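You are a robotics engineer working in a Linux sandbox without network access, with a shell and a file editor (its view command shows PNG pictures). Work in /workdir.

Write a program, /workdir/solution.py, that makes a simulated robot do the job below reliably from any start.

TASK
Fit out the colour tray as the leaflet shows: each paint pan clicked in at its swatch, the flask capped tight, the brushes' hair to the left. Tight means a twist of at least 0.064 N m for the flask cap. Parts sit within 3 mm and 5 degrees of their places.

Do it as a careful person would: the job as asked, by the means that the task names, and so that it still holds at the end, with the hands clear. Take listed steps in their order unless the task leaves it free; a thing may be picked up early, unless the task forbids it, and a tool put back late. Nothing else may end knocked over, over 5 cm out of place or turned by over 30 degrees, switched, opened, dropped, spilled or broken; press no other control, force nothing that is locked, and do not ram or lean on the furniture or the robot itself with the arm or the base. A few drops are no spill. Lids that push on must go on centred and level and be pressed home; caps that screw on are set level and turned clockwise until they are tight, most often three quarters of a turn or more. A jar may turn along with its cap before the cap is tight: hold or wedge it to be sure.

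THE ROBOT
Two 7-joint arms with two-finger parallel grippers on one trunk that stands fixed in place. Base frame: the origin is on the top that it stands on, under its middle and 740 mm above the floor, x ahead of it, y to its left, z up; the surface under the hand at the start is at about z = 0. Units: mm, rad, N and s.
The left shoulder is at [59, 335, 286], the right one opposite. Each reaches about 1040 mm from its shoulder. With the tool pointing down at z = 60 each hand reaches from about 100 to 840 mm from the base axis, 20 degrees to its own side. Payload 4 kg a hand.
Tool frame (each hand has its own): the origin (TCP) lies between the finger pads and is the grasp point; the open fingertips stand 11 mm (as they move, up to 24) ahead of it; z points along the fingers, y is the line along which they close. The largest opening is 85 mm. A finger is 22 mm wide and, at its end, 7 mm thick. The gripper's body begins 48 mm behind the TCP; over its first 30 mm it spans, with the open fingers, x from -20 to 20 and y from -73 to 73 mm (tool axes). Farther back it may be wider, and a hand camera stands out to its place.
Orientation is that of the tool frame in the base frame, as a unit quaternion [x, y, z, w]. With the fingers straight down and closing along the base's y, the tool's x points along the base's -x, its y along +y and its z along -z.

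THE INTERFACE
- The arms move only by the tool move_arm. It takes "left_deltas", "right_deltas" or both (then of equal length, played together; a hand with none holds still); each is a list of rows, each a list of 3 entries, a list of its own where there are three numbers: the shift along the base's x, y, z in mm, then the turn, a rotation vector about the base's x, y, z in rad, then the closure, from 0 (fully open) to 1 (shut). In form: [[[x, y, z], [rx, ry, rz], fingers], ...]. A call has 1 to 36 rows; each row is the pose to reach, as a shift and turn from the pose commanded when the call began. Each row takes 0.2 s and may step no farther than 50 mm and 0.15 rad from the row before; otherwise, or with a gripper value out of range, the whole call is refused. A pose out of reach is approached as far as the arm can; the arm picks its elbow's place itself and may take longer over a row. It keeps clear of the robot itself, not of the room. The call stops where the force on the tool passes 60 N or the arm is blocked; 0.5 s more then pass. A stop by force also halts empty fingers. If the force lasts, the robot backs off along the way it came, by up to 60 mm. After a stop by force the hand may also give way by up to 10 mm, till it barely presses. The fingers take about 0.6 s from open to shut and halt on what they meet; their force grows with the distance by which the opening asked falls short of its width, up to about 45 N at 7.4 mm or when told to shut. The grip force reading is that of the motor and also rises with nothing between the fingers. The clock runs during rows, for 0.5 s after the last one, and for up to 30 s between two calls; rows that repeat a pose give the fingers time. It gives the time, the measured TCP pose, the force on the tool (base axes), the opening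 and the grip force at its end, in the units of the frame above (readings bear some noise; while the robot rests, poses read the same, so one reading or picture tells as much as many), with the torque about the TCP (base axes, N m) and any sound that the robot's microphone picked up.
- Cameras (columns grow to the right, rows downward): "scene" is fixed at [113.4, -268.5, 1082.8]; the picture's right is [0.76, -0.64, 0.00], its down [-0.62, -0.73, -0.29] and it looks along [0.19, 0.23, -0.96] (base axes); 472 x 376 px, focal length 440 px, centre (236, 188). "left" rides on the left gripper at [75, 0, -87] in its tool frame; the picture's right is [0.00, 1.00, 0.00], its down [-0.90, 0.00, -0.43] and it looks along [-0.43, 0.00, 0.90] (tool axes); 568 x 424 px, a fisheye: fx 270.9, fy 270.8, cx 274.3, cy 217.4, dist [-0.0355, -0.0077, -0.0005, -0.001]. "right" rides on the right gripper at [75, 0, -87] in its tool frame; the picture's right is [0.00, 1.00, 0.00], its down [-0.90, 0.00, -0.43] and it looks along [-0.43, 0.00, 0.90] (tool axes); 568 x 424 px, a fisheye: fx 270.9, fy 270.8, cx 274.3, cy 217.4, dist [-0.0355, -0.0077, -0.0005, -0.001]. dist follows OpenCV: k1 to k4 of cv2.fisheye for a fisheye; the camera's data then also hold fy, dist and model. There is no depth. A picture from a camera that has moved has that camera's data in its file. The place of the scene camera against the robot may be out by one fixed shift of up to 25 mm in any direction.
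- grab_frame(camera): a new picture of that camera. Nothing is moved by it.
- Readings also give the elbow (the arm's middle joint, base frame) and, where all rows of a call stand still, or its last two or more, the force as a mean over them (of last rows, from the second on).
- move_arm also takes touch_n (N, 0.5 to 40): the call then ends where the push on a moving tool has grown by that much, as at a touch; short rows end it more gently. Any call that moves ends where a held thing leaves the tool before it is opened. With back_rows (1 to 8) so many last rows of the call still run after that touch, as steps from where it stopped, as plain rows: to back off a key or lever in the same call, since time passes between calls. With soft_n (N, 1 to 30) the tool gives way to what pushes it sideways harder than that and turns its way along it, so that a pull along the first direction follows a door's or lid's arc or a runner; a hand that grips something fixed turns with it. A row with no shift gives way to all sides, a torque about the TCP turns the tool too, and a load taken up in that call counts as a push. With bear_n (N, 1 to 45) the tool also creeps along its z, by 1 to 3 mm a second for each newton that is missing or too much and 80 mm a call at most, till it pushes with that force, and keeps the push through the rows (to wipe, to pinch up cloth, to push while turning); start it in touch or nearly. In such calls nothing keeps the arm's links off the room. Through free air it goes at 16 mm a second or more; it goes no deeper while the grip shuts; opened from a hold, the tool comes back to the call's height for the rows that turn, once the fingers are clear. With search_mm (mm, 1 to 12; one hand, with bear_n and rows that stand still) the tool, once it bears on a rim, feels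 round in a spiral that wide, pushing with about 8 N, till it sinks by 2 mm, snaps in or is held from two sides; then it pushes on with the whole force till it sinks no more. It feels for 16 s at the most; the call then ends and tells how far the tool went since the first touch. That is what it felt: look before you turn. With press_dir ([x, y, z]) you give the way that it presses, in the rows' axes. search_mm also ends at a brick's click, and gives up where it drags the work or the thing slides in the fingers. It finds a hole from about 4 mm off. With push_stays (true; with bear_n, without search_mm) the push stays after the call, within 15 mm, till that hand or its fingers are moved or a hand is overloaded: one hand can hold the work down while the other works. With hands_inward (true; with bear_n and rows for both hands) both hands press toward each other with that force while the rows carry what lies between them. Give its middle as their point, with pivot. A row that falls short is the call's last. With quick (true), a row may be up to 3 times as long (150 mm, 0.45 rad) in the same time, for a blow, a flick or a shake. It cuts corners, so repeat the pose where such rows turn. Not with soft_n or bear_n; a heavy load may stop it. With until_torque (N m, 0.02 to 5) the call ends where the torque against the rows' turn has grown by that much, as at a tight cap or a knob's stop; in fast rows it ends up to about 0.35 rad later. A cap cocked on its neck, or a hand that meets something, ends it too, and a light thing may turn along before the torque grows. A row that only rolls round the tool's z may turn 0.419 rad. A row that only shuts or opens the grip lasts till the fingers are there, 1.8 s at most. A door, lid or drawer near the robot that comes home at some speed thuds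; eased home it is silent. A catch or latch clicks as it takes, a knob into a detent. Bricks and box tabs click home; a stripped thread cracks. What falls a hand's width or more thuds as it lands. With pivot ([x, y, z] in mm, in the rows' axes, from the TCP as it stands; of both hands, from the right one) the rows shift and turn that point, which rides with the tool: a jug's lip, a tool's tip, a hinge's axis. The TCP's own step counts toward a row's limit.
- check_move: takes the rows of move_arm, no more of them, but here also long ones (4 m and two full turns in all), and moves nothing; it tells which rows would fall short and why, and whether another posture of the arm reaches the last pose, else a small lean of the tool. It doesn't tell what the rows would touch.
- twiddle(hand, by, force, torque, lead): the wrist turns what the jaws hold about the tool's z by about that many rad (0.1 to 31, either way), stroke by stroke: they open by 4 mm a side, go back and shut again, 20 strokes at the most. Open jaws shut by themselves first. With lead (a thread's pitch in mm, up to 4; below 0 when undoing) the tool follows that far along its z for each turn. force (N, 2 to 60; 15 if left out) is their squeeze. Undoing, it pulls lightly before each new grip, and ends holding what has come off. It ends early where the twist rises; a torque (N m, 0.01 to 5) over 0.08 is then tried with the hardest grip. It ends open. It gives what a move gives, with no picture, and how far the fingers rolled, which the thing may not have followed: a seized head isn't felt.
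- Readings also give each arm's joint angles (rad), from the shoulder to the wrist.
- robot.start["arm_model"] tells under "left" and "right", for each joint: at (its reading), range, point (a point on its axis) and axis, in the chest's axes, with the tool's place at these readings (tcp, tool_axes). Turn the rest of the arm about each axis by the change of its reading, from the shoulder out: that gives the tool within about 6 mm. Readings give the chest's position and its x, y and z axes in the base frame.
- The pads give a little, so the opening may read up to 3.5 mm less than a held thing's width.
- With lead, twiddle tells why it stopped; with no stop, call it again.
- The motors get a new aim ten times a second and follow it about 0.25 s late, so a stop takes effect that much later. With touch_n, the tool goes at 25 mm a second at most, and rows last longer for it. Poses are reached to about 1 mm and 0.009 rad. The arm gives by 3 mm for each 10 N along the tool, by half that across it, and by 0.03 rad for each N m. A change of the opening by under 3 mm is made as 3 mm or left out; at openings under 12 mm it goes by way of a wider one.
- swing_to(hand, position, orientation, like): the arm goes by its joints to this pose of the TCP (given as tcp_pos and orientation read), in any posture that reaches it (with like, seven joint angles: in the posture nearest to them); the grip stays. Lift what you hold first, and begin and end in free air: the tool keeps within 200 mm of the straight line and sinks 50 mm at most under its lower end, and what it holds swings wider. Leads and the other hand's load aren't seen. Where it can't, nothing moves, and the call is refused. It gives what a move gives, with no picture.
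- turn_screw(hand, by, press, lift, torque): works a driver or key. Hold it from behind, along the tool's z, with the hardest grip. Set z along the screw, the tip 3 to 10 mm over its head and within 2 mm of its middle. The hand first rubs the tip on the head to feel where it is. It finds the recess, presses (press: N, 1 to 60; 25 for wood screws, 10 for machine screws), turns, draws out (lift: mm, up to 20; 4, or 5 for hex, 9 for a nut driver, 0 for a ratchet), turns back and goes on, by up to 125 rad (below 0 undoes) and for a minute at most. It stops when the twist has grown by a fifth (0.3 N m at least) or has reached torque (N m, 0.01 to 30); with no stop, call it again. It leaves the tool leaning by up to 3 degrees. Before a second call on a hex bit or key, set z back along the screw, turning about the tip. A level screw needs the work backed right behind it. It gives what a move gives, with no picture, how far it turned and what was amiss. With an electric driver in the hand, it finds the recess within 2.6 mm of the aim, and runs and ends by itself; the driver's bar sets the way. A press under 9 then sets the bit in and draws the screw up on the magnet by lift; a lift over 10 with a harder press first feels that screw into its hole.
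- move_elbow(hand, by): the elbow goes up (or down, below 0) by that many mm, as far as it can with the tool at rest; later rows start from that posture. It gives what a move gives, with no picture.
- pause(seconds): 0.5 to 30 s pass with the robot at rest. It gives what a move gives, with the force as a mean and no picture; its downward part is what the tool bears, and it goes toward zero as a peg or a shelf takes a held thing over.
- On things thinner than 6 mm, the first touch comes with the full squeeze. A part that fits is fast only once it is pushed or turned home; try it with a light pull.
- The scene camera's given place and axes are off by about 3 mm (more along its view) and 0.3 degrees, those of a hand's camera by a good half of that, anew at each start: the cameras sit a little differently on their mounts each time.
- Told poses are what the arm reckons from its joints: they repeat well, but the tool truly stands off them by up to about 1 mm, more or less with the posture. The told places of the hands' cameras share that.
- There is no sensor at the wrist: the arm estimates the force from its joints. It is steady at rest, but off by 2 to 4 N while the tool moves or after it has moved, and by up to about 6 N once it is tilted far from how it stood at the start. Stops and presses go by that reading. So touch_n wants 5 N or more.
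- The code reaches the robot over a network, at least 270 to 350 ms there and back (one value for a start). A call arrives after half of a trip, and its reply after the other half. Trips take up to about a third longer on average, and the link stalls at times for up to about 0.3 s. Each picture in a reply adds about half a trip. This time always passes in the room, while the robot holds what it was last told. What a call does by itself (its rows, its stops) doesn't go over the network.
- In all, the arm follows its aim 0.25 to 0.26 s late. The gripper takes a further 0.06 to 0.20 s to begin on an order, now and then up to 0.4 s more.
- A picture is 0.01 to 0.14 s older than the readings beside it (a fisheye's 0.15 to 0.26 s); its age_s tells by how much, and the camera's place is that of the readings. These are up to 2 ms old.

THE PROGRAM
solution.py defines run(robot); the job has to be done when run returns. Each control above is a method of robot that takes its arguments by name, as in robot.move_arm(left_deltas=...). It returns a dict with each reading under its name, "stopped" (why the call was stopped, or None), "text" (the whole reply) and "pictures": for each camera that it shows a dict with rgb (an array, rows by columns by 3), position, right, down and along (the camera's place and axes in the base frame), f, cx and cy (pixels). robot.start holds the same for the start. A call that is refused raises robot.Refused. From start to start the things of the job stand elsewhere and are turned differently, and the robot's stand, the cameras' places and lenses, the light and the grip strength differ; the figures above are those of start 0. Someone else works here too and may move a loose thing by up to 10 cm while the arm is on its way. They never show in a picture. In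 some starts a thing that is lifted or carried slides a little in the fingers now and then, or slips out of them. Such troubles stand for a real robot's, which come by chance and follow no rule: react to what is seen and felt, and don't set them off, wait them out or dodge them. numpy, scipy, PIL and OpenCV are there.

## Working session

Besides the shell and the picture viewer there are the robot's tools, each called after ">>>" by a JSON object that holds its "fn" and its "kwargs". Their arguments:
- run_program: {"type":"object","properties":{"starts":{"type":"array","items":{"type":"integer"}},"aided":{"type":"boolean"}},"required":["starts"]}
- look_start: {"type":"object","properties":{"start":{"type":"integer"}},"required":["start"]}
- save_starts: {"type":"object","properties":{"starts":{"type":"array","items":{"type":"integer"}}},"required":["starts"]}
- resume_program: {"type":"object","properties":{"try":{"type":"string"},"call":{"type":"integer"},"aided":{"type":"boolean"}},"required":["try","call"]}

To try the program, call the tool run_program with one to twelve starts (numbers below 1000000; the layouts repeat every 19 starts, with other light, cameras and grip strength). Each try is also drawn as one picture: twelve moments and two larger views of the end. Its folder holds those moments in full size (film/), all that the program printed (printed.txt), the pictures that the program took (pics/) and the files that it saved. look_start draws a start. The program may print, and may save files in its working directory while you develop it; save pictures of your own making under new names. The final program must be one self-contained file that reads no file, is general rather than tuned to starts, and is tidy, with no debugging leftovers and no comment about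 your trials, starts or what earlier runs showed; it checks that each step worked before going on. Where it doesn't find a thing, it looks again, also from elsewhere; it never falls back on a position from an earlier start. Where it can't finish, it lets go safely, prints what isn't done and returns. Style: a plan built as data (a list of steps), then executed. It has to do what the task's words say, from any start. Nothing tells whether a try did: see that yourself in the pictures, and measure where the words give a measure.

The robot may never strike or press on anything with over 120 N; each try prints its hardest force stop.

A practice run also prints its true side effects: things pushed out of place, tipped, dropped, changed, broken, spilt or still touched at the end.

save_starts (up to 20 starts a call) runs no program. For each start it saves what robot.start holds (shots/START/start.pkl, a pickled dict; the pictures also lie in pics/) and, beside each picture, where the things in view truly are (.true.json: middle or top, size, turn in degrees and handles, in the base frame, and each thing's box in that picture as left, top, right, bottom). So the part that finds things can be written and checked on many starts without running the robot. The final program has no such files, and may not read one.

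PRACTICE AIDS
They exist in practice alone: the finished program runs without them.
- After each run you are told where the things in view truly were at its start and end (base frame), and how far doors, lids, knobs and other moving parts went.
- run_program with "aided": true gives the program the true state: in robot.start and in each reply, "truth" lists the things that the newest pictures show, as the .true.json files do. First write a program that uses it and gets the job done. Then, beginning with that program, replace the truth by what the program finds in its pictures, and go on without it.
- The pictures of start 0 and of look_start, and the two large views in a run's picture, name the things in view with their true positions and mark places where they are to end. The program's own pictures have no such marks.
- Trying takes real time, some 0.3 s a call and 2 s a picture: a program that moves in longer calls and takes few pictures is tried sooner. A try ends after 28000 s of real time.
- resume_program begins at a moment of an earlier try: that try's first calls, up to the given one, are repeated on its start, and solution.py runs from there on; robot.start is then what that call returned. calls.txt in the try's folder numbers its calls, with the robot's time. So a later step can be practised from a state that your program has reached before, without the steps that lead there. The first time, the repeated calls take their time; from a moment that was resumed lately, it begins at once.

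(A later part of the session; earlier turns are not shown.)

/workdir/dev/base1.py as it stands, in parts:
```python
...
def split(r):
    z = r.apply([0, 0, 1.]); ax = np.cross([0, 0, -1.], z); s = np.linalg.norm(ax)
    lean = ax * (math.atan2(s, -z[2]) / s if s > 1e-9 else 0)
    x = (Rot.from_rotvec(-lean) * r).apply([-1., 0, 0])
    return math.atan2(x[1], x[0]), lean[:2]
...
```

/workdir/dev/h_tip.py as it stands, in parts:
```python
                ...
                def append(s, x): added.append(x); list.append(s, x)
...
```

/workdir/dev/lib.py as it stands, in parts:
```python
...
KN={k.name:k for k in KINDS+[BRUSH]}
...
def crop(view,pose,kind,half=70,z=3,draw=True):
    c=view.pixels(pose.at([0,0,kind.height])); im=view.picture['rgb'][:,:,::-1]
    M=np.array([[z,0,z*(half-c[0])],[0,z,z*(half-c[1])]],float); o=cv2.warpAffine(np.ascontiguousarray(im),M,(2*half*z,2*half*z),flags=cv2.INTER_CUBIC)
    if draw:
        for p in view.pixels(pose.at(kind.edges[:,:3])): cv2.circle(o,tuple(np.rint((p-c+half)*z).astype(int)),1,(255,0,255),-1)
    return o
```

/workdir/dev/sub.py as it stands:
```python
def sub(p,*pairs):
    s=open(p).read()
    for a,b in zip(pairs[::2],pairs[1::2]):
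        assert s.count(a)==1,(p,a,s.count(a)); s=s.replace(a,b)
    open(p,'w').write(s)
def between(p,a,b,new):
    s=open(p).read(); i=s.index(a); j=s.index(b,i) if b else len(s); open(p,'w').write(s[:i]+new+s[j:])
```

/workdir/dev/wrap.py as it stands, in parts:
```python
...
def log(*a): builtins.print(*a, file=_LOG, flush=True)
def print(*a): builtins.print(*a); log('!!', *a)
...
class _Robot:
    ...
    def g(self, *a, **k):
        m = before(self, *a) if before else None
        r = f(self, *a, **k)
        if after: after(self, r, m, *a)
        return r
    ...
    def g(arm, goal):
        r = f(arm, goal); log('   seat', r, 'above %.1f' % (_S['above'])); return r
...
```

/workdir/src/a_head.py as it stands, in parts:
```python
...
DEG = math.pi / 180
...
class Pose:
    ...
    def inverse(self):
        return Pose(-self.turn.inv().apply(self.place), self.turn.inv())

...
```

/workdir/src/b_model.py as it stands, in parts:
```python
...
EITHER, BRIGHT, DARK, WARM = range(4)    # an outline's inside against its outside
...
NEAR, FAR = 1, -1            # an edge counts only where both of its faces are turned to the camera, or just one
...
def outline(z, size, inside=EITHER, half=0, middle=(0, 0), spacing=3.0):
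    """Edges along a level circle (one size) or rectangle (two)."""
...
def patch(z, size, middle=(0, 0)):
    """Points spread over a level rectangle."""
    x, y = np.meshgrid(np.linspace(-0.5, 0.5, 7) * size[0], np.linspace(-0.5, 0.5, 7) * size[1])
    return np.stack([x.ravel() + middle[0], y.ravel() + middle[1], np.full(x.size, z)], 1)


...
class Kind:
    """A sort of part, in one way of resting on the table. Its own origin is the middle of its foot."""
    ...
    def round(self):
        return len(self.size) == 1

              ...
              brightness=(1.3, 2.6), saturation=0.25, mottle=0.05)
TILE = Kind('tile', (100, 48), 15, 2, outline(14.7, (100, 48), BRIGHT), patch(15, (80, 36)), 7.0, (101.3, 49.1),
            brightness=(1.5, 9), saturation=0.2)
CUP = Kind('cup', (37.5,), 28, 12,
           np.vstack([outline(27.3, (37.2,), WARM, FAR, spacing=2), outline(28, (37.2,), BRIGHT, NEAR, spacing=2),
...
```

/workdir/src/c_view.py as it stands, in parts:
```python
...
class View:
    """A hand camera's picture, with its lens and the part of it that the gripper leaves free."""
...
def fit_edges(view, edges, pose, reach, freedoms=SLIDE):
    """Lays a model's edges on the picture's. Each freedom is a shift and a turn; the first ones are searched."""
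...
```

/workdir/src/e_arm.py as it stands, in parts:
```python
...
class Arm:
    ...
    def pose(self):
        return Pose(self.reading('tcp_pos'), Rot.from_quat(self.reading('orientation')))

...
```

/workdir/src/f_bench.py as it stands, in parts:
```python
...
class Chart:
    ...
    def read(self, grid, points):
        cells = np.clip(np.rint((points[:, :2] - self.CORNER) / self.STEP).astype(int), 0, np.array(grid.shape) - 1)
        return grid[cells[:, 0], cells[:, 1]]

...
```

View /workdir/v/b.png

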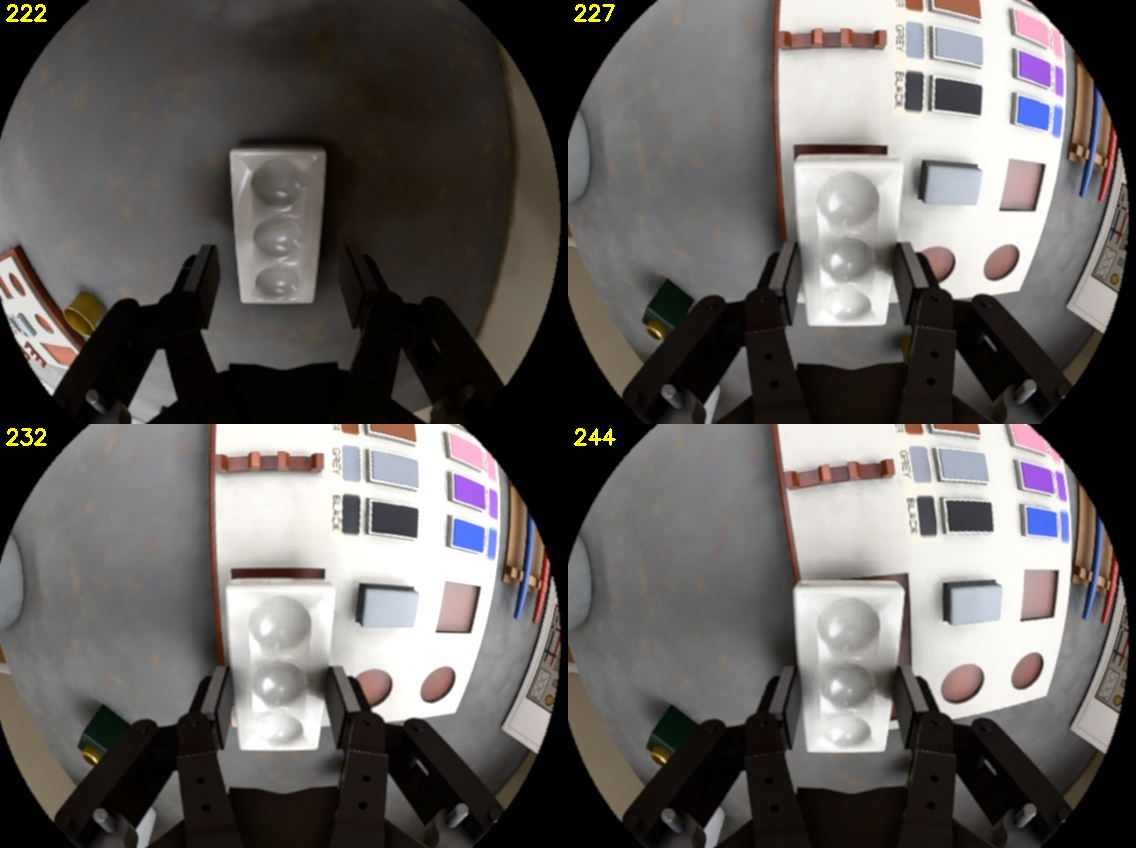

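View /workdir/v/a.png

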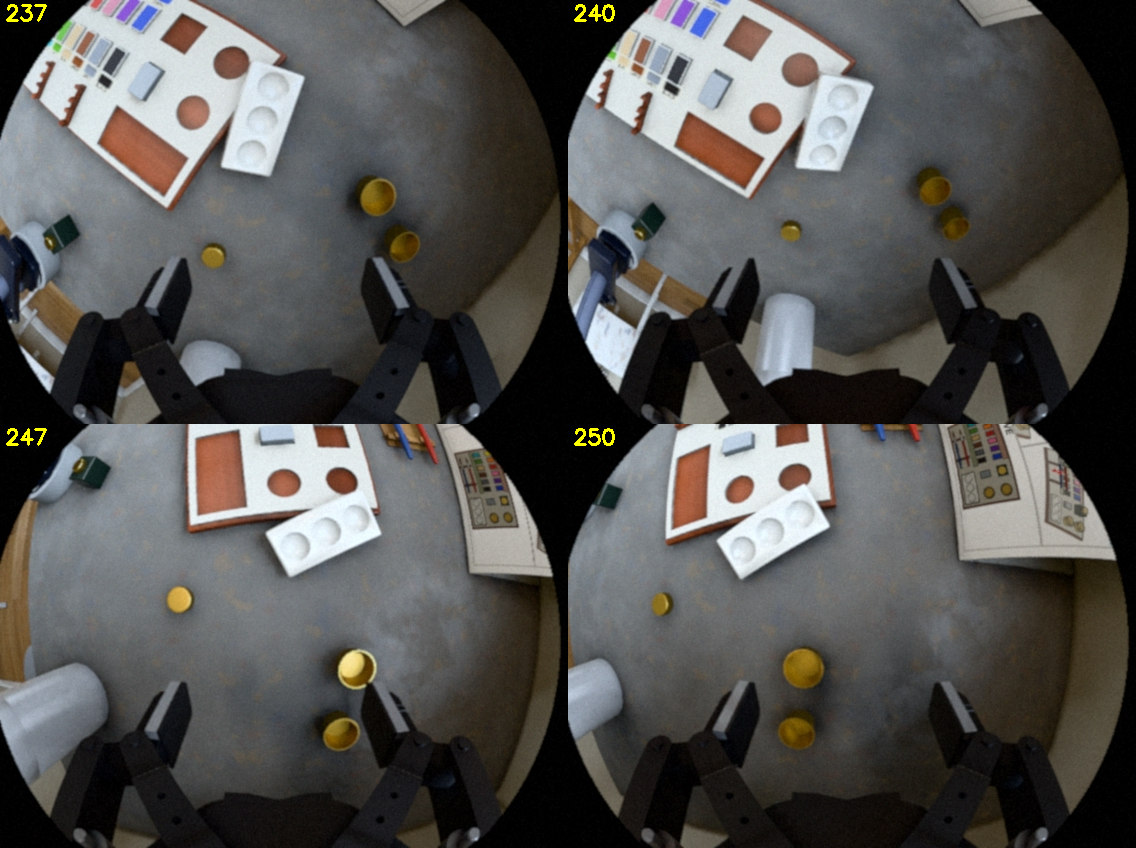

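```bash
cd /workdir; cat > dev/t48.py <<'E'
exec(open('dev/lib.py').read())
import pickle
kindname=sys.argv[1]; ims=[]
for d in sorted(glob.glob('runs/0[23][0-9]_*')):
    if not os.path.exists(d+'/held.pkl') or int(d[5:8])<26: continue
    L=open(d+'/log.txt').read().split('\n')
    for r in pickle.load(open(d+'/held.pkl','rb')):
        if r['kind']!=kindname: continue
        k=KN[kindname]; v=View(r['pic'],r['width'],r['mount']); v.gap=1.03*r['hw']+1
        tool=Pose(r['tool'][0],Rot.from_quat(r['tool'][1])); held=Pose(r['held'][0],Rot.from_quat(r['held'][1]))
        ax=tool.turn.apply(np.eye(3)); z=np.zeros(3)
        F=np.array([[*ax[0],*z],[*ax[2],*z],[*z,*(ax[1]*DEG)],[*ax[1],*z]])
        f0=fit_edges(v,k.edges,tool*held,np.array([5,1.5]),F[[0,3]])
        f=fit_edges(v,k.edges,tool*held,np.array([9,5,12.]),F)
        m=(tool*held).inverse()*f.pose; dd=tool.turn.inv().apply(f.pose.place-(tool*held).place); d0=tool.turn.inv().apply(f0.pose.place-(tool*held).place)
        i=next(i for i,l in enumerate(L) if l.startswith('#%d pic'%r['n'])); seat=next((l for l in L[i:] if l.startswith('   seat')),'')
        S=any('search_mm' in l for l in L[i:i+7])
        print(d[5:],r['n'],'old %.2f'%f0.share,d0[:2],'new %.2f'%f.share,dd,'pitch %.1f'%((f.pose.turn*(tool*held).turn.inv()).as_rotvec()@ax[1]/DEG),seat,'S'*S)
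        if d.endswith('031_start2022'): ims+=[crop(v,tool*held,k,130,2),crop(v,f.pose,k,130,2)]
cv2.imwrite('v/a.png',np.hstack(ims[:3]))
E
timeout 200 python dev/t48.py tile
```

```text
026_start1033 215 old 0.70 [2.2  0.47] new 0.73 [2.25 0.34 1.16] pitch 0.7    seat True above -0.3 
028_start2016 246 old 0.60 [ 2.13 -0.15] new 0.65 [ 2.62 -0.16 -0.5 ] pitch 0.8    seat True above 0.2 
028_start2026 327 old 0.58 [2.31 0.72] new 0.71 [ 0.67  0.22 -0.86] pitch -4.3    seat True above 0.0 
029_start2015 602 old 0.51 [2.39 0.34] new 0.57 [1.67 0.19 0.12] pitch -1.7    seat True above -0.1 
029_start2019 249 old 0.59 [2.58 0.67] new 0.68 [2.23 0.39 1.71] pitch 0.1    seat True above -0.2 S
029_start2023 285 old 0.56 [2.82 1.2 ] new 0.72 [2.26 0.7  2.1 ] pitch -0.2    seat True above -0.1 
029_start2024 225 old 0.49 [2.46 0.76] new 0.70 [2.21 0.46 1.97] pitch 0.4    seat True above 0.1 
029_start2027 297 old 0.52 [ 2.8  -0.36] new 0.71 [2.38 0.12 2.13] pitch 0.1    seat True above -0.3 
029_start2029 209 old 0.53 [3.8  1.08] new 0.66 [2.3  0.6  0.44] pitch -3.3    seat True above -0.4 S
030_start2014 428 old 0.55 [1.65 0.5 ] new 0.64 [0.75 0.51 2.15] pitch -1.0    seat True above 0.2 S
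030_start2015 258 old 0.64 [2.66 0.68] new 0.53 [ 3.08  0.18 -2.36] pitch -0.2    seat True above -0.5 S
030_start2017 247 old 0.60 [2.01 0.76] new 0.50 [-0.26  0.22  0.06] pitch -5.4    seat True above -0.1 
030_start2018 204 old 0.44 [3.13 0.79] new 0.52 [-0.11  0.11  1.03] pitch -7.7    seat True above 0.1 
030_start2020 314 old 0.48 [1.83 0.63] new 0.71 [ 2.35 -0.1  -2.96] pitch -0.3    seat True above -0.1 S
030_start2027 474 old 0.59 [ 3.09 -0.07] new 0.67 [ 3.4  -0.14 -0.82] pitch 0.3    seat True above 0.2 
031_start2021 246 old 0.73 [2.31 0.2 ] new 0.76 [2.78 0.21 0.7 ] pitch 1.4    seat True above -0.7 S
031_start2022 227 old 0.39 [ 2.42 -1.12] new 0.53 [ 1.3  -0.12  4.03] pitch -0.6    seat False above 10.1 
031_start2022 232 old 0.48 [ 2.95 -0.5 ] new 0.60 [ 2.57 -0.28  2.65] pitch 0.4    seat False above 9.8 
031_start2022 237 old 0.55 [ 2.83 -0.8 ] new 0.57 [1.26 0.16 4.66] pitch -1.3    seat False above 5.0 S
031_start2022 244 old 0.43 [ 2.17 -0.67] new 0.55 [1.24 0.71 5.87] pitch 0.8    seat True above 0.2 
031_start2022 259 old 0.49 [1.06 1.51] new 0.51 [-1.58  0.27  1.05] pitch -5.8    seat True above 0.2 S
031_start2025 761 old 0.67 [2.42 0.58] new 0.88 [1.93 0.25 1.56] pitch -0.3    seat True above -0.3 S
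031_start2028 836 old 0.53 [2.6  0.64] new 0.64 [2.26 0.34 1.64] pitch 0.0    seat True above -0.7 S
031_start2030 241 old 0.45 [2.69 1.45] new 0.47 [ 4.47 -0.16 -3.25] pitch 2.5    seat True above -0.8 S
031_start2031 209 old 0.59 [ 2.07 -0.52] new 0.66 [ 1.78 -0.19  2.05] pitch 0.4    seat True above -0.2 S
031_start2032 227 old 0.52 [2.33 0.92] new 0.53 [0.28 0.35 1.74] pitch -4.1    seat True above 0.1 
```

View /workdir/v/a.png

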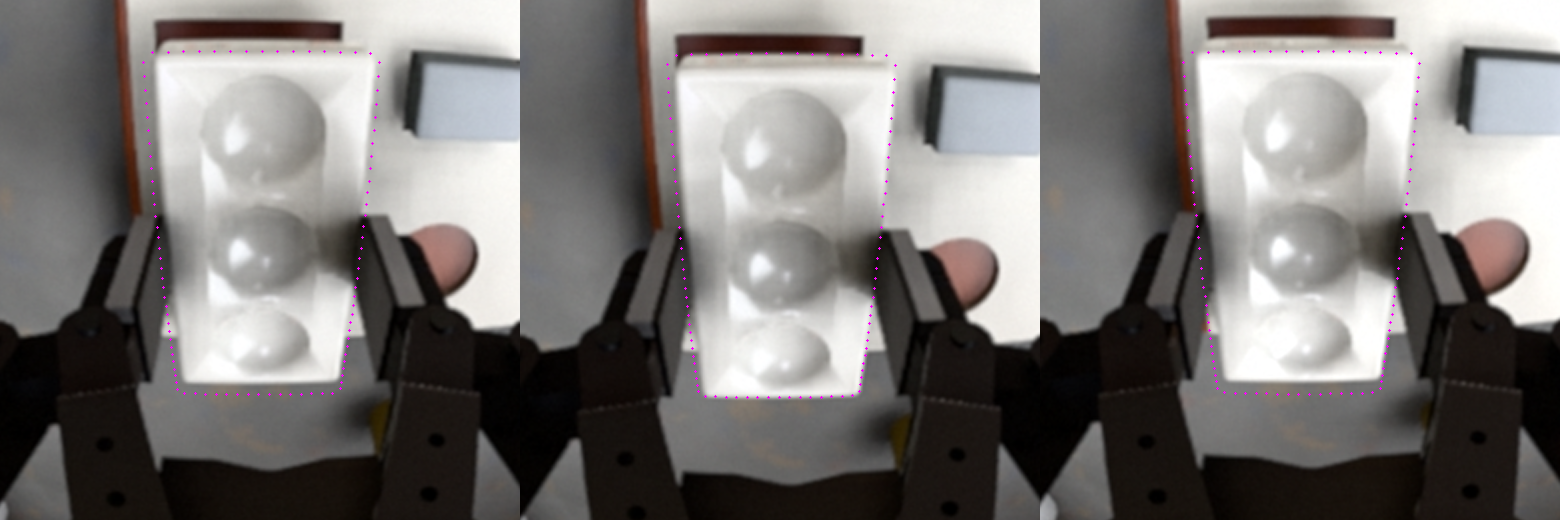

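```bash
cd /workdir; grep -c . /dev/null; python dev/sum.py 026 027 028 029 030 | grep -o "[a-z ]* [0-9]*s [^|]*S S[^|]*" | head; cat > dev/t49.py <<'E'
exec(open('dev/lib.py').read())
import pickle
models={'old':TILE.edges,
 'sil':np.vstack([outline(14.3,(100,48),BRIGHT,FAR),outline(0.7,(100,48),BRIGHT,NEAR)]),
 'sil2':np.vstack([outline(14.3,(99.5,47.5),EITHER,FAR),outline(0.7,(99.5,47.5),EITHER,NEAR)])}
for d in sorted(glob.glob('runs/0[23][0-9]_*')):
    if not os.path.exists(d+'/held.pkl') or int(d[5:8])<26: continue
    for r in pickle.load(open(d+'/held.pkl','rb')):
        if r['kind']!='tile': continue
        v=View(r['pic'],r['width'],r['mount']); v.gap=1.03*r['hw']+1
        tool=Pose(r['tool'][0],Rot.from_quat(r['tool'][1])); held=Pose(r['held'][0],Rot.from_quat(r['held'][1]))
        ax=tool.turn.apply(np.eye(3)); z=np.zeros(3)
        F=np.array([[*ax[0],*z],[*ax[2],*z],[*ax[1],*z]]); o=[]
        for n,e in models.items():
            f=fit_edges(v,e,tool*held,np.array([5,1.5]),F[[0,2]]); g=fit_edges(v,e,tool*held,np.array([5,7,1.5]),F)
            if n!='old': o.append('%s %.2f %s | %.2f %s'%(n,f.share,tool.turn.inv().apply(f.pose.place-(tool*held).place)[:2].round(1),g.share,tool.turn.inv().apply(g.pose.place-(tool*held).place).round(1)))
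        print(d[5:],r['n'],*o)
E
timeout 200 python dev/t49.py
```

```text
0
026_start1033 215 sil 0.82 [-0.9  0.4] | 0.86 [-1.   0.4  0.6] sil2 0.88 [-0.7  0.3] | 0.94 [-0.6  0.3 -0.3]
028_start2016 246 sil 0.58 [-0.9  0.1] | 0.72 [-1.4  0.5  1.9] sil2 0.71 [-0.7  0.3] | 0.72 [-1.1  0.8  2.1]
028_start2026 327 sil 0.57 [-0.9  0.6] | 0.67 [-0.6  0.8 -1.2] sil2 0.62 [-0.7  0.2] | 0.62 [-0.7  0.2  0.1]
029_start2015 602 sil 0.52 [-0.6  0.4] | 0.79 [-1.   0.7  1.9] sil2 0.70 [-0.4  0.7] | 0.74 [-0.5  0.7  0.7]
029_start2019 249 sil 0.72 [-0.4  0.5] | 0.77 [-0.7  0.4  1.1] sil2 0.79 [-0.2  0.4] | 0.79 [-0.2  0.4  0.2]
029_start2023 285 sil 0.71 [-0.3  1. ] | 0.91 [-0.6  0.8  1.4] sil2 0.89 [-0.   0.8] | 0.92 [-0.1  0.8  0.3]
029_start2024 225 sil 0.66 [-0.7  0.6] | 0.81 [-1.   0.5  1.4] sil2 0.77 [-0.4  0.5] | 0.80 [-0.5  0.5  0.3]
029_start2027 297 sil 0.54 [-0.5 -0.1] | 0.74 [-0.9  0.1  1.9] sil2 0.75 [-0.2  0.1] | 0.75 [-0.4  0.1  0.6]
029_start2029 209 sil 0.57 [0.8 1. ] | 0.71 [0.4 0.9 1.9] sil2 0.67 [1.1 0.9] | 0.68 [1.1 0.8 0. ]
030_start2014 428 sil 0.78 [-1.5  0.7] | 0.87 [-1.7  0.7  1.1] sil2 0.84 [-1.2  0.7] | 0.84 [-1.2  0.7  0.1]
030_start2015 258 sil 0.66 [-0.3  0.7] | 0.72 [-0.7  1.3  2.2] sil2 0.66 [-0.   1.1] | 0.71 [-0.2  1.3  1.1]
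030_start2017 247 sil 0.71 [-1.1  0.8] | 0.79 [-1.4  1.   1.3] sil2 0.78 [-0.9  1. ] | 0.79 [-0.9  0.9 -0.1]
030_start2018 204 sil 0.63 [0.  1.4] | 0.80 [-0.3  1.2  1.4] sil2 0.77 [0.3 1.2] | 0.76 [0.2 1.2 0.4]
030_start2020 314 sil 0.57 [-1.3  0.9] | 0.81 [-1.7  1.1  1.7] sil2 0.79 [-1.   1.1] | 0.81 [-1.2  1.1  0.6]
030_start2027 474 sil 0.50 [-0.1  0.2] | 0.86 [-0.7  0.7  2.5] sil2 0.69 [0.1 0.7] | 0.85 [-0.2  0.7  1.3]
031_start2021 246 sil 0.83 [-0.7  0.3] | 0.83 [-0.8  0.3  0.1] sil2 0.75 [-0.5  0.4] | 0.78 [-0.4  0.4 -0.5]
031_start2022 227 sil 0.61 [-0.6  2.3] | 0.79 [-2.1  0.8  6.6] sil2 0.61 [-0.3  2.1] | 0.84 [-1.6  0.8  5.8]
031_start2022 232 sil 0.64 [-0.  -0.5] | 0.70 [-1.5  1.   6.4] sil2 0.74 [ 0.2 -0.5] | 0.75 [-1.2  1.1  6.9]
031_start2022 237 sil 0.70 [-0.1 -0.8] | 0.69 [-1.8  1.   7.8] sil2 0.72 [ 0.1 -0.8] | 0.74 [-1.4  1.   6.9]
031_start2022 244 sil 0.55 [-0.9 -0.6] | 0.76 [-2.3  0.8  6. ] sil2 0.56 [-0.7 -0.4] | 0.90 [-1.7  0.8  4.4]
031_start2022 259 sil 0.65 [-2.1  1.2] | 0.78 [-2.5  1.2  1.6] sil2 0.78 [-1.8  1.1] | 0.83 [-1.9  1.1  0.3]
031_start2025 761 sil 0.75 [-0.7  0.5] | 0.89 [-0.9  0.3  0.9] sil2 0.92 [-0.4  0.3] | 0.92 [-0.4  0.3  0. ]
031_start2028 836 sil 0.67 [-0.4  0.5] | 0.85 [-0.6  0.3  1.2] sil2 0.88 [-0.1  0.4] | 0.88 [-0.1  0.3  0.1]
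031_start2030 241 sil 0.43 [-0.2  1.1] | 0.83 [-0.7  1.1  2.3] sil2 0.71 [0.1 0.9] | 0.84 [-0.1  1.   1. ]
031_start2031 209 sil 0.66 [-1.2 -0.4] | 0.75 [-1.5 -0.3  1.1] sil2 0.73 [-1.  -0.3] | 0.73 [-1.  -0.3  0.1]
031_start2032 227 sil 0.63 [-0.6  1. ] | 0.77 [-0.9  1.1  1.4] sil2 0.77 [-0.4  1. ] | 0.79 [-0.5  1.1  0.3]Traceback (most recent call last):
  File "/workdir/dev/sum.py", line 33, in <module>
    out.append('%s %ds%s'%(cur[0],t-cur[1],cur[2]))
                           ~~~^^^
TypeError: 'NoneType' object is not subscriptable
```

```bash
cd /workdir; cat > /tmp/e1.py <<'E'
exec(open('dev/sub.py').read())
sub('src/b_model.py',"""TILE = Kind('tile', (100, 48), 15, 2, outline(14.7, (100, 48), BRIGHT), patch(15, (80, 36)), 7.0, (101.3, 49.1),
            brightness=(1.5, 9), saturation=0.2)""","""TILE = Kind('tile', (100, 48), 15, 2,
            np.vstack([outline(14.3, (99.5, 47.5), EITHER, FAR), outline(0.7, (99.5, 47.5), EITHER, NEAR)]),
            patch(15, (80, 36)), 7.0, (101.3, 49.1), brightness=(1.5, 9), saturation=0.2)""")
E
python /tmp/e1.py; cat > dev/t50.py <<'E'
exec(open('dev/lib.py').read())
import pickle
rows={}
for d in sorted(glob.glob('runs/0[23][0-9]_*')):
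    if not os.path.exists(d+'/held.pkl') or int(d[5:8])<26: continue
    L=open(d+'/log.txt').read().split('\n')
    for r in pickle.load(open(d+'/held.pkl','rb')):
        k=KN[r['kind']]; v=View(r['pic'],r['width'],r['mount']); v.gap=1.03*r['hw']+1
        tool=Pose(r['tool'][0],Rot.from_quat(r['tool'][1])); held=Pose(r['held'][0],Rot.from_quat(r['held'][1]))
        ax=tool.turn.apply(np.eye(3)); F=np.hstack([ax,np.zeros((3,3))])
        f=fit_edges(v,k.edges,tool*held,np.array([5,1.5]),F[:2]); g=fit_edges(v,k.edges,tool*held,np.array([5,1.5,7]),F)
        i=next(i for i,l in enumerate(L) if l.startswith('#%d pic'%r['n'])); j=next((j for j in range(i,len(L)) if L[j].startswith(('   seat','!!','=='))),i)
        S=any('search_mm' in l for l in L[i:j])
        rows.setdefault(r['kind'],[]).append((d[5:],r['n'],f.share,tool.turn.inv().apply(f.pose.place-(tool*held).place),g.share,tool.turn.inv().apply(g.pose.place-(tool*held).place),L[j][3:40]+' S'*S))
pickle.dump(rows,open('v/heldfits.pkl','wb'))
for k,v in rows.items():
    a=np.array([[r[2],*r[3][:2],r[4],*r[5]] for r in v]); print(k,len(a),'med',np.median(a,0),'p5',np.percentile(a,5,0),'p95',np.percentile(a,95,0))
    for r in v:
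        if (r[4]>.6 and (abs(r[5][2])>3 or abs(r[5][0])>2.3)) or (r[2]>.6 and abs(r[3][0])>2.3): print('   ',r[0],r[1],'%.2f'%r[2],r[3][:2].round(1),'%.2f'%r[4],r[5].round(1),r[6])
E
timeout 500 python dev/t50.py | cut -c1-200 | head -120
```

```text
pan 288 med [ 0.57 -0.04  0.12  0.71  2.06 -0.16 -3.12] p5 [ 0.39 -1.18 -0.8   0.48 -0.45 -1.14 -6.4 ] p95 [0.8  0.91 0.96 0.87 4.16 0.93 0.54]
    026_start1033 107 0.85 [0.9 0.1] 0.92 [ 2.9 -0.2 -3.1] seat True above 1.2
    026_start1033 131 0.91 [0.4 0.4] 0.85 [ 2.4 -0.1 -2.7] seat True above 0.7 S
    026_start1057 48 0.50 [-0.6  0.6] 0.64 [ 3.5 -0.2 -6.4] seat True above 3.6 S
    026_start1057 69 0.49 [-0.9  0.8] 0.83 [ 3.4  0.1 -6.7] seat True above 1.4
    026_start1057 80 0.73 [-0.  1.] 0.88 [ 2.5  0.5 -3.8] seat True above 4.7 S
    026_start1057 147 0.61 [-0.4  0.7] 0.71 [ 4.2 -0.  -6. ] seat True above 1.2
    026_start1057 170 0.64 [0.3 0.9] 0.75 [ 3.3  0.3 -4.7] seat True above 0.2
    028_start2016 70 0.48 [-1.9  0.1] 0.74 [ 4.2 -0.9 -7.7] seat True above 5.0 S
    028_start2016 81 0.52 [-0.   1.3] 0.79 [ 4.2  0.5 -6.3] seat True above 0.9 S
    028_start2016 116 0.58 [0.9 0.4] 0.70 [ 3.4 -0.1 -4.2] seat True above 1.1
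    028_start2016 153 0.65 [0.6 0.3] 0.78 [ 3.3 -0.2 -4.3] seat True above -0.0
    028_start2016 163 0.48 [-0.1  0.4] 0.81 [ 3.8 -0.3 -6.3] seat True above 1.1
    028_start2016 194 0.59 [0.9 0.2] 0.77 [ 3.7 -0.4 -4.9] seat True above 1.1
    028_start2016 214 0.52 [-0.   0.5] 0.80 [ 3.4 -0.3 -5.4] seat True above -0.1
    028_start2026 70 0.77 [-0.1 -0.4] 0.87 [ 2.6 -0.9 -4.3] seat True above 1.6
    028_start2026 81 0.73 [-0.3  0.4] 0.81 [ 1.7  0.  -3.1] seat True above 1.1
    028_start2026 106 0.56 [-0.   0.1] 0.75 [ 2.3 -0.3 -3.8] seat True above 1.2
    028_start2026 184 0.56 [0.9 0.5] 0.63 [ 2.8  0.1 -2.7] seat True above 4.4 S
    029_start2015 68 0.53 [-1. -0.] 0.77 [ 1.8 -0.5 -3.8] seat True above 0.8 S
    029_start2015 80 0.58 [-0.9 -0.5] 0.81 [ 1.5 -0.9 -3.5] seat True above 4.0 S
    029_start2015 93 0.60 [0.3 0. ] 0.64 [ 2.3 -0.4 -3. ] seat True above 4.5 S
    029_start2015 555 0.46 [-0.9 -0.2] 0.60 [ 2.2 -0.7 -4.3] seat True above 0.6
    029_start2015 569 0.61 [-0.1  0.2] 0.79 [ 2.3 -0.1 -3.7] seat True above 1.2
    029_start2019 49 0.60 [-0.3  0.2] 0.65 [ 1.5 -0.3 -3.1] seat True above 1.3
    029_start2019 70 0.58 [0.4 0.4] 0.87 [ 4.6 -0.6 -7.3] seat True above 1.4
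    029_start2019 81 0.81 [0.1 0.1] 0.88 [ 2.8 -0.4 -4.1] seat True above 1.2
    029_start2019 107 0.57 [-0.4  0.4] 0.73 [ 2.6 -0.2 -5.1] seat True above 5.2 S
    029_start2019 121 0.59 [-0.9  0.2] 0.84 [ 2.1  0.7 -3.8] seat True above 1.1
    029_start2019 143 0.51 [-0.7 -0.4] 0.62 [ 1.7 -0.7 -3. ] seat True above 4.1 S
    029_start2019 165 0.49 [-1.1 -0.3] 0.65 [ 2.  -0.9 -4.8] seat True above 0.9
    029_start2019 187 0.52 [-1.3 -0.5] 0.75 [ 2.7 -1.1 -5. ] seat True above 4.8 S
    029_start2023 109 0.39 [0.2 0.2] 0.69 [ 4.8  1.1 -6.6] seat True above 3.6 S
    029_start2023 182 0.52 [-0.7  0.5] 0.79 [ 3.6 -0.3 -5.8] seat True above 1.3
    029_start2023 238 0.52 [-1.2  0.5] 0.61 [ 1.7  0.9 -4.1] seat True above 4.1 S
    029_start2024 60 0.44 [-0.2  0.8] 0.76 [ 2.9  0.3 -4.8] seat True above 0.7 S
    029_start2024 72 0.55 [0.8 0.7] 0.84 [ 4.8 -0.2 -6.5] seat True above 0.7
    029_start2024 98 0.51 [0.1 0.5] 0.73 [ 2.3  0.1 -3.8] seat True above 1.0
    029_start2024 134 0.50 [0.5 0.7] 0.64 [ 4.   0.1 -4.9] seat True above -0.2
    029_start2024 144 0.41 [-1.   1.2] 0.62 [ 2.3  0.7 -4.3] seat True above 4.4 S
    029_start2024 179 0.56 [-0.6  0.8] 0.73 [ 2.7  0.2 -4.7] seat True above 4.3 S
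    029_start2027 68 0.47 [-1.2  0. ] 0.83 [ 3.9 -0.7 -6.5] seat True above 4.2 S
    029_start2027 79 0.64 [0.5 0.3] 0.78 [ 2.9 -0.  -3.7] seat True above 1.3
    029_start2027 197 0.54 [-0.1  0. ] 0.75 [ 3.8 -0.7 -5.4] seat True above 1.2
    029_start2027 208 0.51 [0.1 0. ] 0.82 [ 3.9 -0.6 -5.9] seat True above -0.2
    029_start2027 229 0.55 [ 0.2 -0.2] 0.74 [ 2.6 -0.5 -3.8] seat True above 1.0
    029_start2029 73 0.51 [0.1 0.1] 0.76 [ 3.7 -0.7 -5.8] seat True above 4.6 S
    029_start2029 84 0.50 [0.  0.1] 0.82 [ 4.7 -0.8 -7.6] seat True above 0.0
    029_start2029 107 0.47 [-0. -0.] 0.74 [ 3.9 -0.8 -6.3] seat True above 1.3
    029_start2029 118 0.57 [-0.3  1. ] 0.79 [ 3.1  1.5 -4.4] seat True above 1.5
    029_start2029 130 0.67 [-0. -0.] 0.77 [ 2.4 -0.4 -3.6] seat True above 1.3
    029_start2029 141 0.49 [-0.1  0.1] 0.80 [ 3.9 -0.7 -6.4] seat True above -0.1
    029_start2029 162 0.51 [0.9 0.4] 0.70 [ 3.2  0.1 -3.8] seat True above 1.4
    029_start2029 173 0.53 [-0.6  0.1] 0.63 [ 1.9 -0.4 -3.4] seat True above 1.1
    029_start2029 184 0.51 [0.5 0. ] 0.76 [ 3.8 -0.5 -5.2] seat True above 1.2
    030_start2014 60 0.59 [0.1 0.2] 0.80 [ 2.7 -0.1 -4.2] seat True above 1.3
    030_start2014 71 0.48 [ 0.  -0.2] 0.78 [ 2.7 -0.7 -4. ] seat True above 4.4 S
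    030_start2014 96 0.56 [-0.2 -0.1] 0.71 [ 2.7 -0.6 -4.3] seat True above 1.2
    030_start2014 229 0.57 [-0.4 -0.1] 0.64 [ 2.2 -0.5 -3.9] seat True above 1.1
    030_start2014 248 0.57 [ 0.5 -0.1] 0.78 [ 3.5 -0.7 -4.3] seat True above 1.0
    030_start2014 390 0.67 [ 1.  -0.3] 0.77 [ 2.5 -0.5 -2.3] seat True above 3.4 S
    030_start2015 69 0.53 [-0.7 -0.4] 0.77 [ 1.6 -0.8 -3.8] seat True above 4.8 S
    030_start2015 80 0.51 [ 0.6 -0.5] 0.78 [ 2.4 -0.8 -2.9] seat True above 1.6
    030_start2015 107 0.39 [ 0.2 -0.9] 0.73 [ 2.7 -1.3 -4. ] seat True above 5.0 S
    030_start2015 145 0.56 [ 0.1 -0.8] 0.64 [ 3.4 -1.4 -4.7] seat True above 1.3
    030_start2015 210 0.47 [-0.  -0.4] 0.67 [ 2.  -0.8 -3.2] seat True above -0.3
    030_start2015 225 0.64 [0.7 0.2] 0.70 [ 2.4  0.1 -2.4] seat True above 1.2
    030_start2017 69 0.42 [ 0.1 -0.5] 0.76 [ 3.3 -1.1 -5.5] seat True above 4.2 S
    030_start2017 80 0.59 [ 0.1 -0.6] 0.88 [ 3.3 -1.2 -5.5] seat True above 1.3
    030_start2017 106 0.55 [-0.4 -0.5] 0.71 [ 2.7 -1.2 -5.4] seat True above 3.9 S
    030_start2017 155 0.49 [-1.5 -0.1] 0.74 [ 2.9 -1.  -6.1] seat True above 5.0 S
    030_start2017 212 0.62 [ 0.1 -0.6] 0.74 [ 2.6 -0.9 -4.1] seat True above 3.5 S
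    030_start2018 59 0.39 [0.6 0.4] 0.66 [ 4.9 -0.4 -6.8] seat True above 3.9 S
    030_start2018 70 0.61 [ 0.1 -0.1] 0.67 [ 2.6 -0.4 -3.5] seat True above 3.6 S
    030_start2018 81 0.63 [0.9 0.8] 0.65 [ 3.2  0.3 -3.5] seat True above 1.3
    030_start2018 103 0.63 [-0.3  0.3] 0.71 [ 2.1 -0.1 -3.5] seat True above 1.3
    030_start2018 125 0.56 [-0.1  0.4] 0.85 [ 3.2 -0.3 -5.3] seat True above 5.0 S
    030_start2018 147 0.76 [ 0.3 -0.1] 0.77 [ 3.  -0.5 -4.1] seat True above 1.5
    030_start2018 158 0.74 [-0.8  0.2] 0.79 [ 1.5 -0.2 -3.4] seat True above 4.2 S
    030_start2018 169 0.67 [0.4 0.5] 0.78 [ 3.9 -0.1 -5. ] seat True above 1.4
    030_start2020 100 0.51 [ 1.4 -0.6] 0.83 [ 5.1 -1.2 -6. ] seat True above 4.5 S
    030_start2020 111 0.63 [-0.1 -1.3] 0.82 [ 2.5 -1.7 -3.9] seat True above 3.6 S
    030_start2020 132 0.45 [-0.2 -0.8] 0.64 [ 3.5 -1.6 -6. ] seat True above 4.7 S
    030_start2020 158 0.53 [-0.2 -0.6] 0.79 [ 3.4 -1.4 -5.8] seat True above 4.2 S
    030_start2020 169 0.58 [-0.2 -0.5] 0.68 [ 2.8 -1.  -4. ] seat True above 1.4
    030_start2020 249 0.38 [-1.4 -0.9] 0.76 [ 1.4 -1.2 -3.3] seat True above 4.1 S
    030_start2027 350 0.63 [0.7 1.3] 0.76 [ 3.3  0.7 -3.7] seat True above -0.1
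    030_start2027 362 0.58 [ 0.3 -0.1] 0.75 [ 3.1 -0.6 -4.4] seat True above 0.9
    030_start2027 373 0.44 [-0.2 -0.1] 0.66 [ 4.  -0.7 -5.2] seat True above 1.1
    030_start2027 408 0.51 [-0.  -0.4] 0.77 [ 2.  -0.8 -3.4] seat True above 0.8
    030_start2027 431 0.72 [-0.5 -0.1] 0.77 [ 1.7 -0.5 -3.2] seat True above 4.5 S
    030_start2027 813 0.58 [-0.1 -0.5] 0.81 [ 2.7 -0.9 -4.2] Not done: orange pan (it lies in its 
    031_start2021 167 0.34 [-2.3  0. ] 0.71 [ 1.2 -1.8 -5. ] seat True above 4.8 S
    031_start2022 70 0.58 [ 0.1 -0.8] 0.68 [ 4.2 -1.6 -6.6] seat True above -0.0
    031_start2022 80 0.74 [-0.3 -0.9] 0.85 [ 2.4 -1.3 -4.1] seat True above 4.2 S
    031_start2022 105 0.57 [-0.7 -0.8] 0.73 [ 1.7 -1.2 -4. ] seat True above 4.2 S
    031_start2022 116 0.55 [-0.8 -1.4] 0.69 [ 1.6 -0.8 -3.5] seat True above 4.5 S
    031_start2022 136 0.49 [-0.1 -0.6] 0.76 [ 3.  -1.2 -5. ] seat True above 4.1 S
    031_start2022 147 0.62 [-0.7 -0.6] 0.87 [ 2.6 -1.1 -4.4] seat True above 4.1 S
    031_start2022 173 0.57 [ 1.1 -0.6] 0.74 [ 3.9 -1.1 -4.8] seat True above 4.0 S
    031_start2025 172 0.75 [-0.  -0.7] 0.83 [ 2.1 -1.  -3.1] seat True above 4.4 S
    031_start2025 538 0.65 [-0.3 -0.6] 0.79 [ 3.5 -1.2 -5. ] seat True above 1.7
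    031_start2025 708 0.72 [ 0.3 -0.6] 0.83 [ 2.6 -1.  -3.1] seat True above 1.5
    031_start2025 732 0.77 [-0.9  0.2] 0.80 [ 3.3 -0.7 -6.6] seat True above 5.1 S
    031_start2027 69 0.43 [ 0.7 -0.4] 0.81 [ 5.  -1.  -6.8] seat True above 1.5
    031_start2027 80 0.58 [-0.1 -0.3] 0.82 [ 2.5 -0.7 -4. ] seat True above 1.3
    031_start2027 133 0.55 [0.3 0.1] 0.77 [ 3.2 -0.4 -3.8] seat True above 1.2
    031_start2027 144 0.66 [-0.2  0. ] 0.86 [ 3.2 -0.6 -4.6] seat True above 1.3
    031_start2027 165 0.56 [-0.2 -0.2] 0.77 [ 3.2 -0.7 -5.5] seat True above 0.8
    031_start2027 188 0.55 [-0.8 -0. ] 0.82 [ 1.7 -0.2 -3.5] seat True above 1.3
    031_start2028 188 0.70 [1.3 0. ] 0.66 [ 2.8 -0.2 -2. ] orange pan cpu 87 S
    031_start2028 220 0.53 [0.1 0.7] 0.75 [ 4.2 -0.1 -6.7] seat True above 4.5 S
    031_start2028 231 0.80 [0.2 0.3] 0.92 [ 2.8 -0.1 -4. ] seat True above 1.1
    031_start2028 252 0.50 [0.5 0. ] 0.70 [ 3.6 -0.5 -5. ] seat True above 1.1
    031_start2028 263 0.86 [-0.3  0.3] 0.85 [ 1.9 -0.1 -3.2] seat True above -0.3
    031_start2028 273 0.73 [0.5 0.3] 0.86 [ 2.4 -0.1 -3. ] seat True above -0.1
    031_start2028 721 0.55 [ 1.8 -0.8] 0.62 [-0.5 -0.7  3. ] umber pan cpu 255 S
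    031_start2028 779 0.74 [0.3 0.5] 0.74 [ 2.8  0.1 -3.8] seat True above 1.4
    031_start2028 814 0.44 [-0.1  0.2] 0.68 [ 2.5  0.7 -4.1] seat True above 1.6 S
    031_start2028 913 0.45 [-0.2  0.4] 0.64 [ 3.1 -0.2 -5.2] seat True above 4.1 S
```

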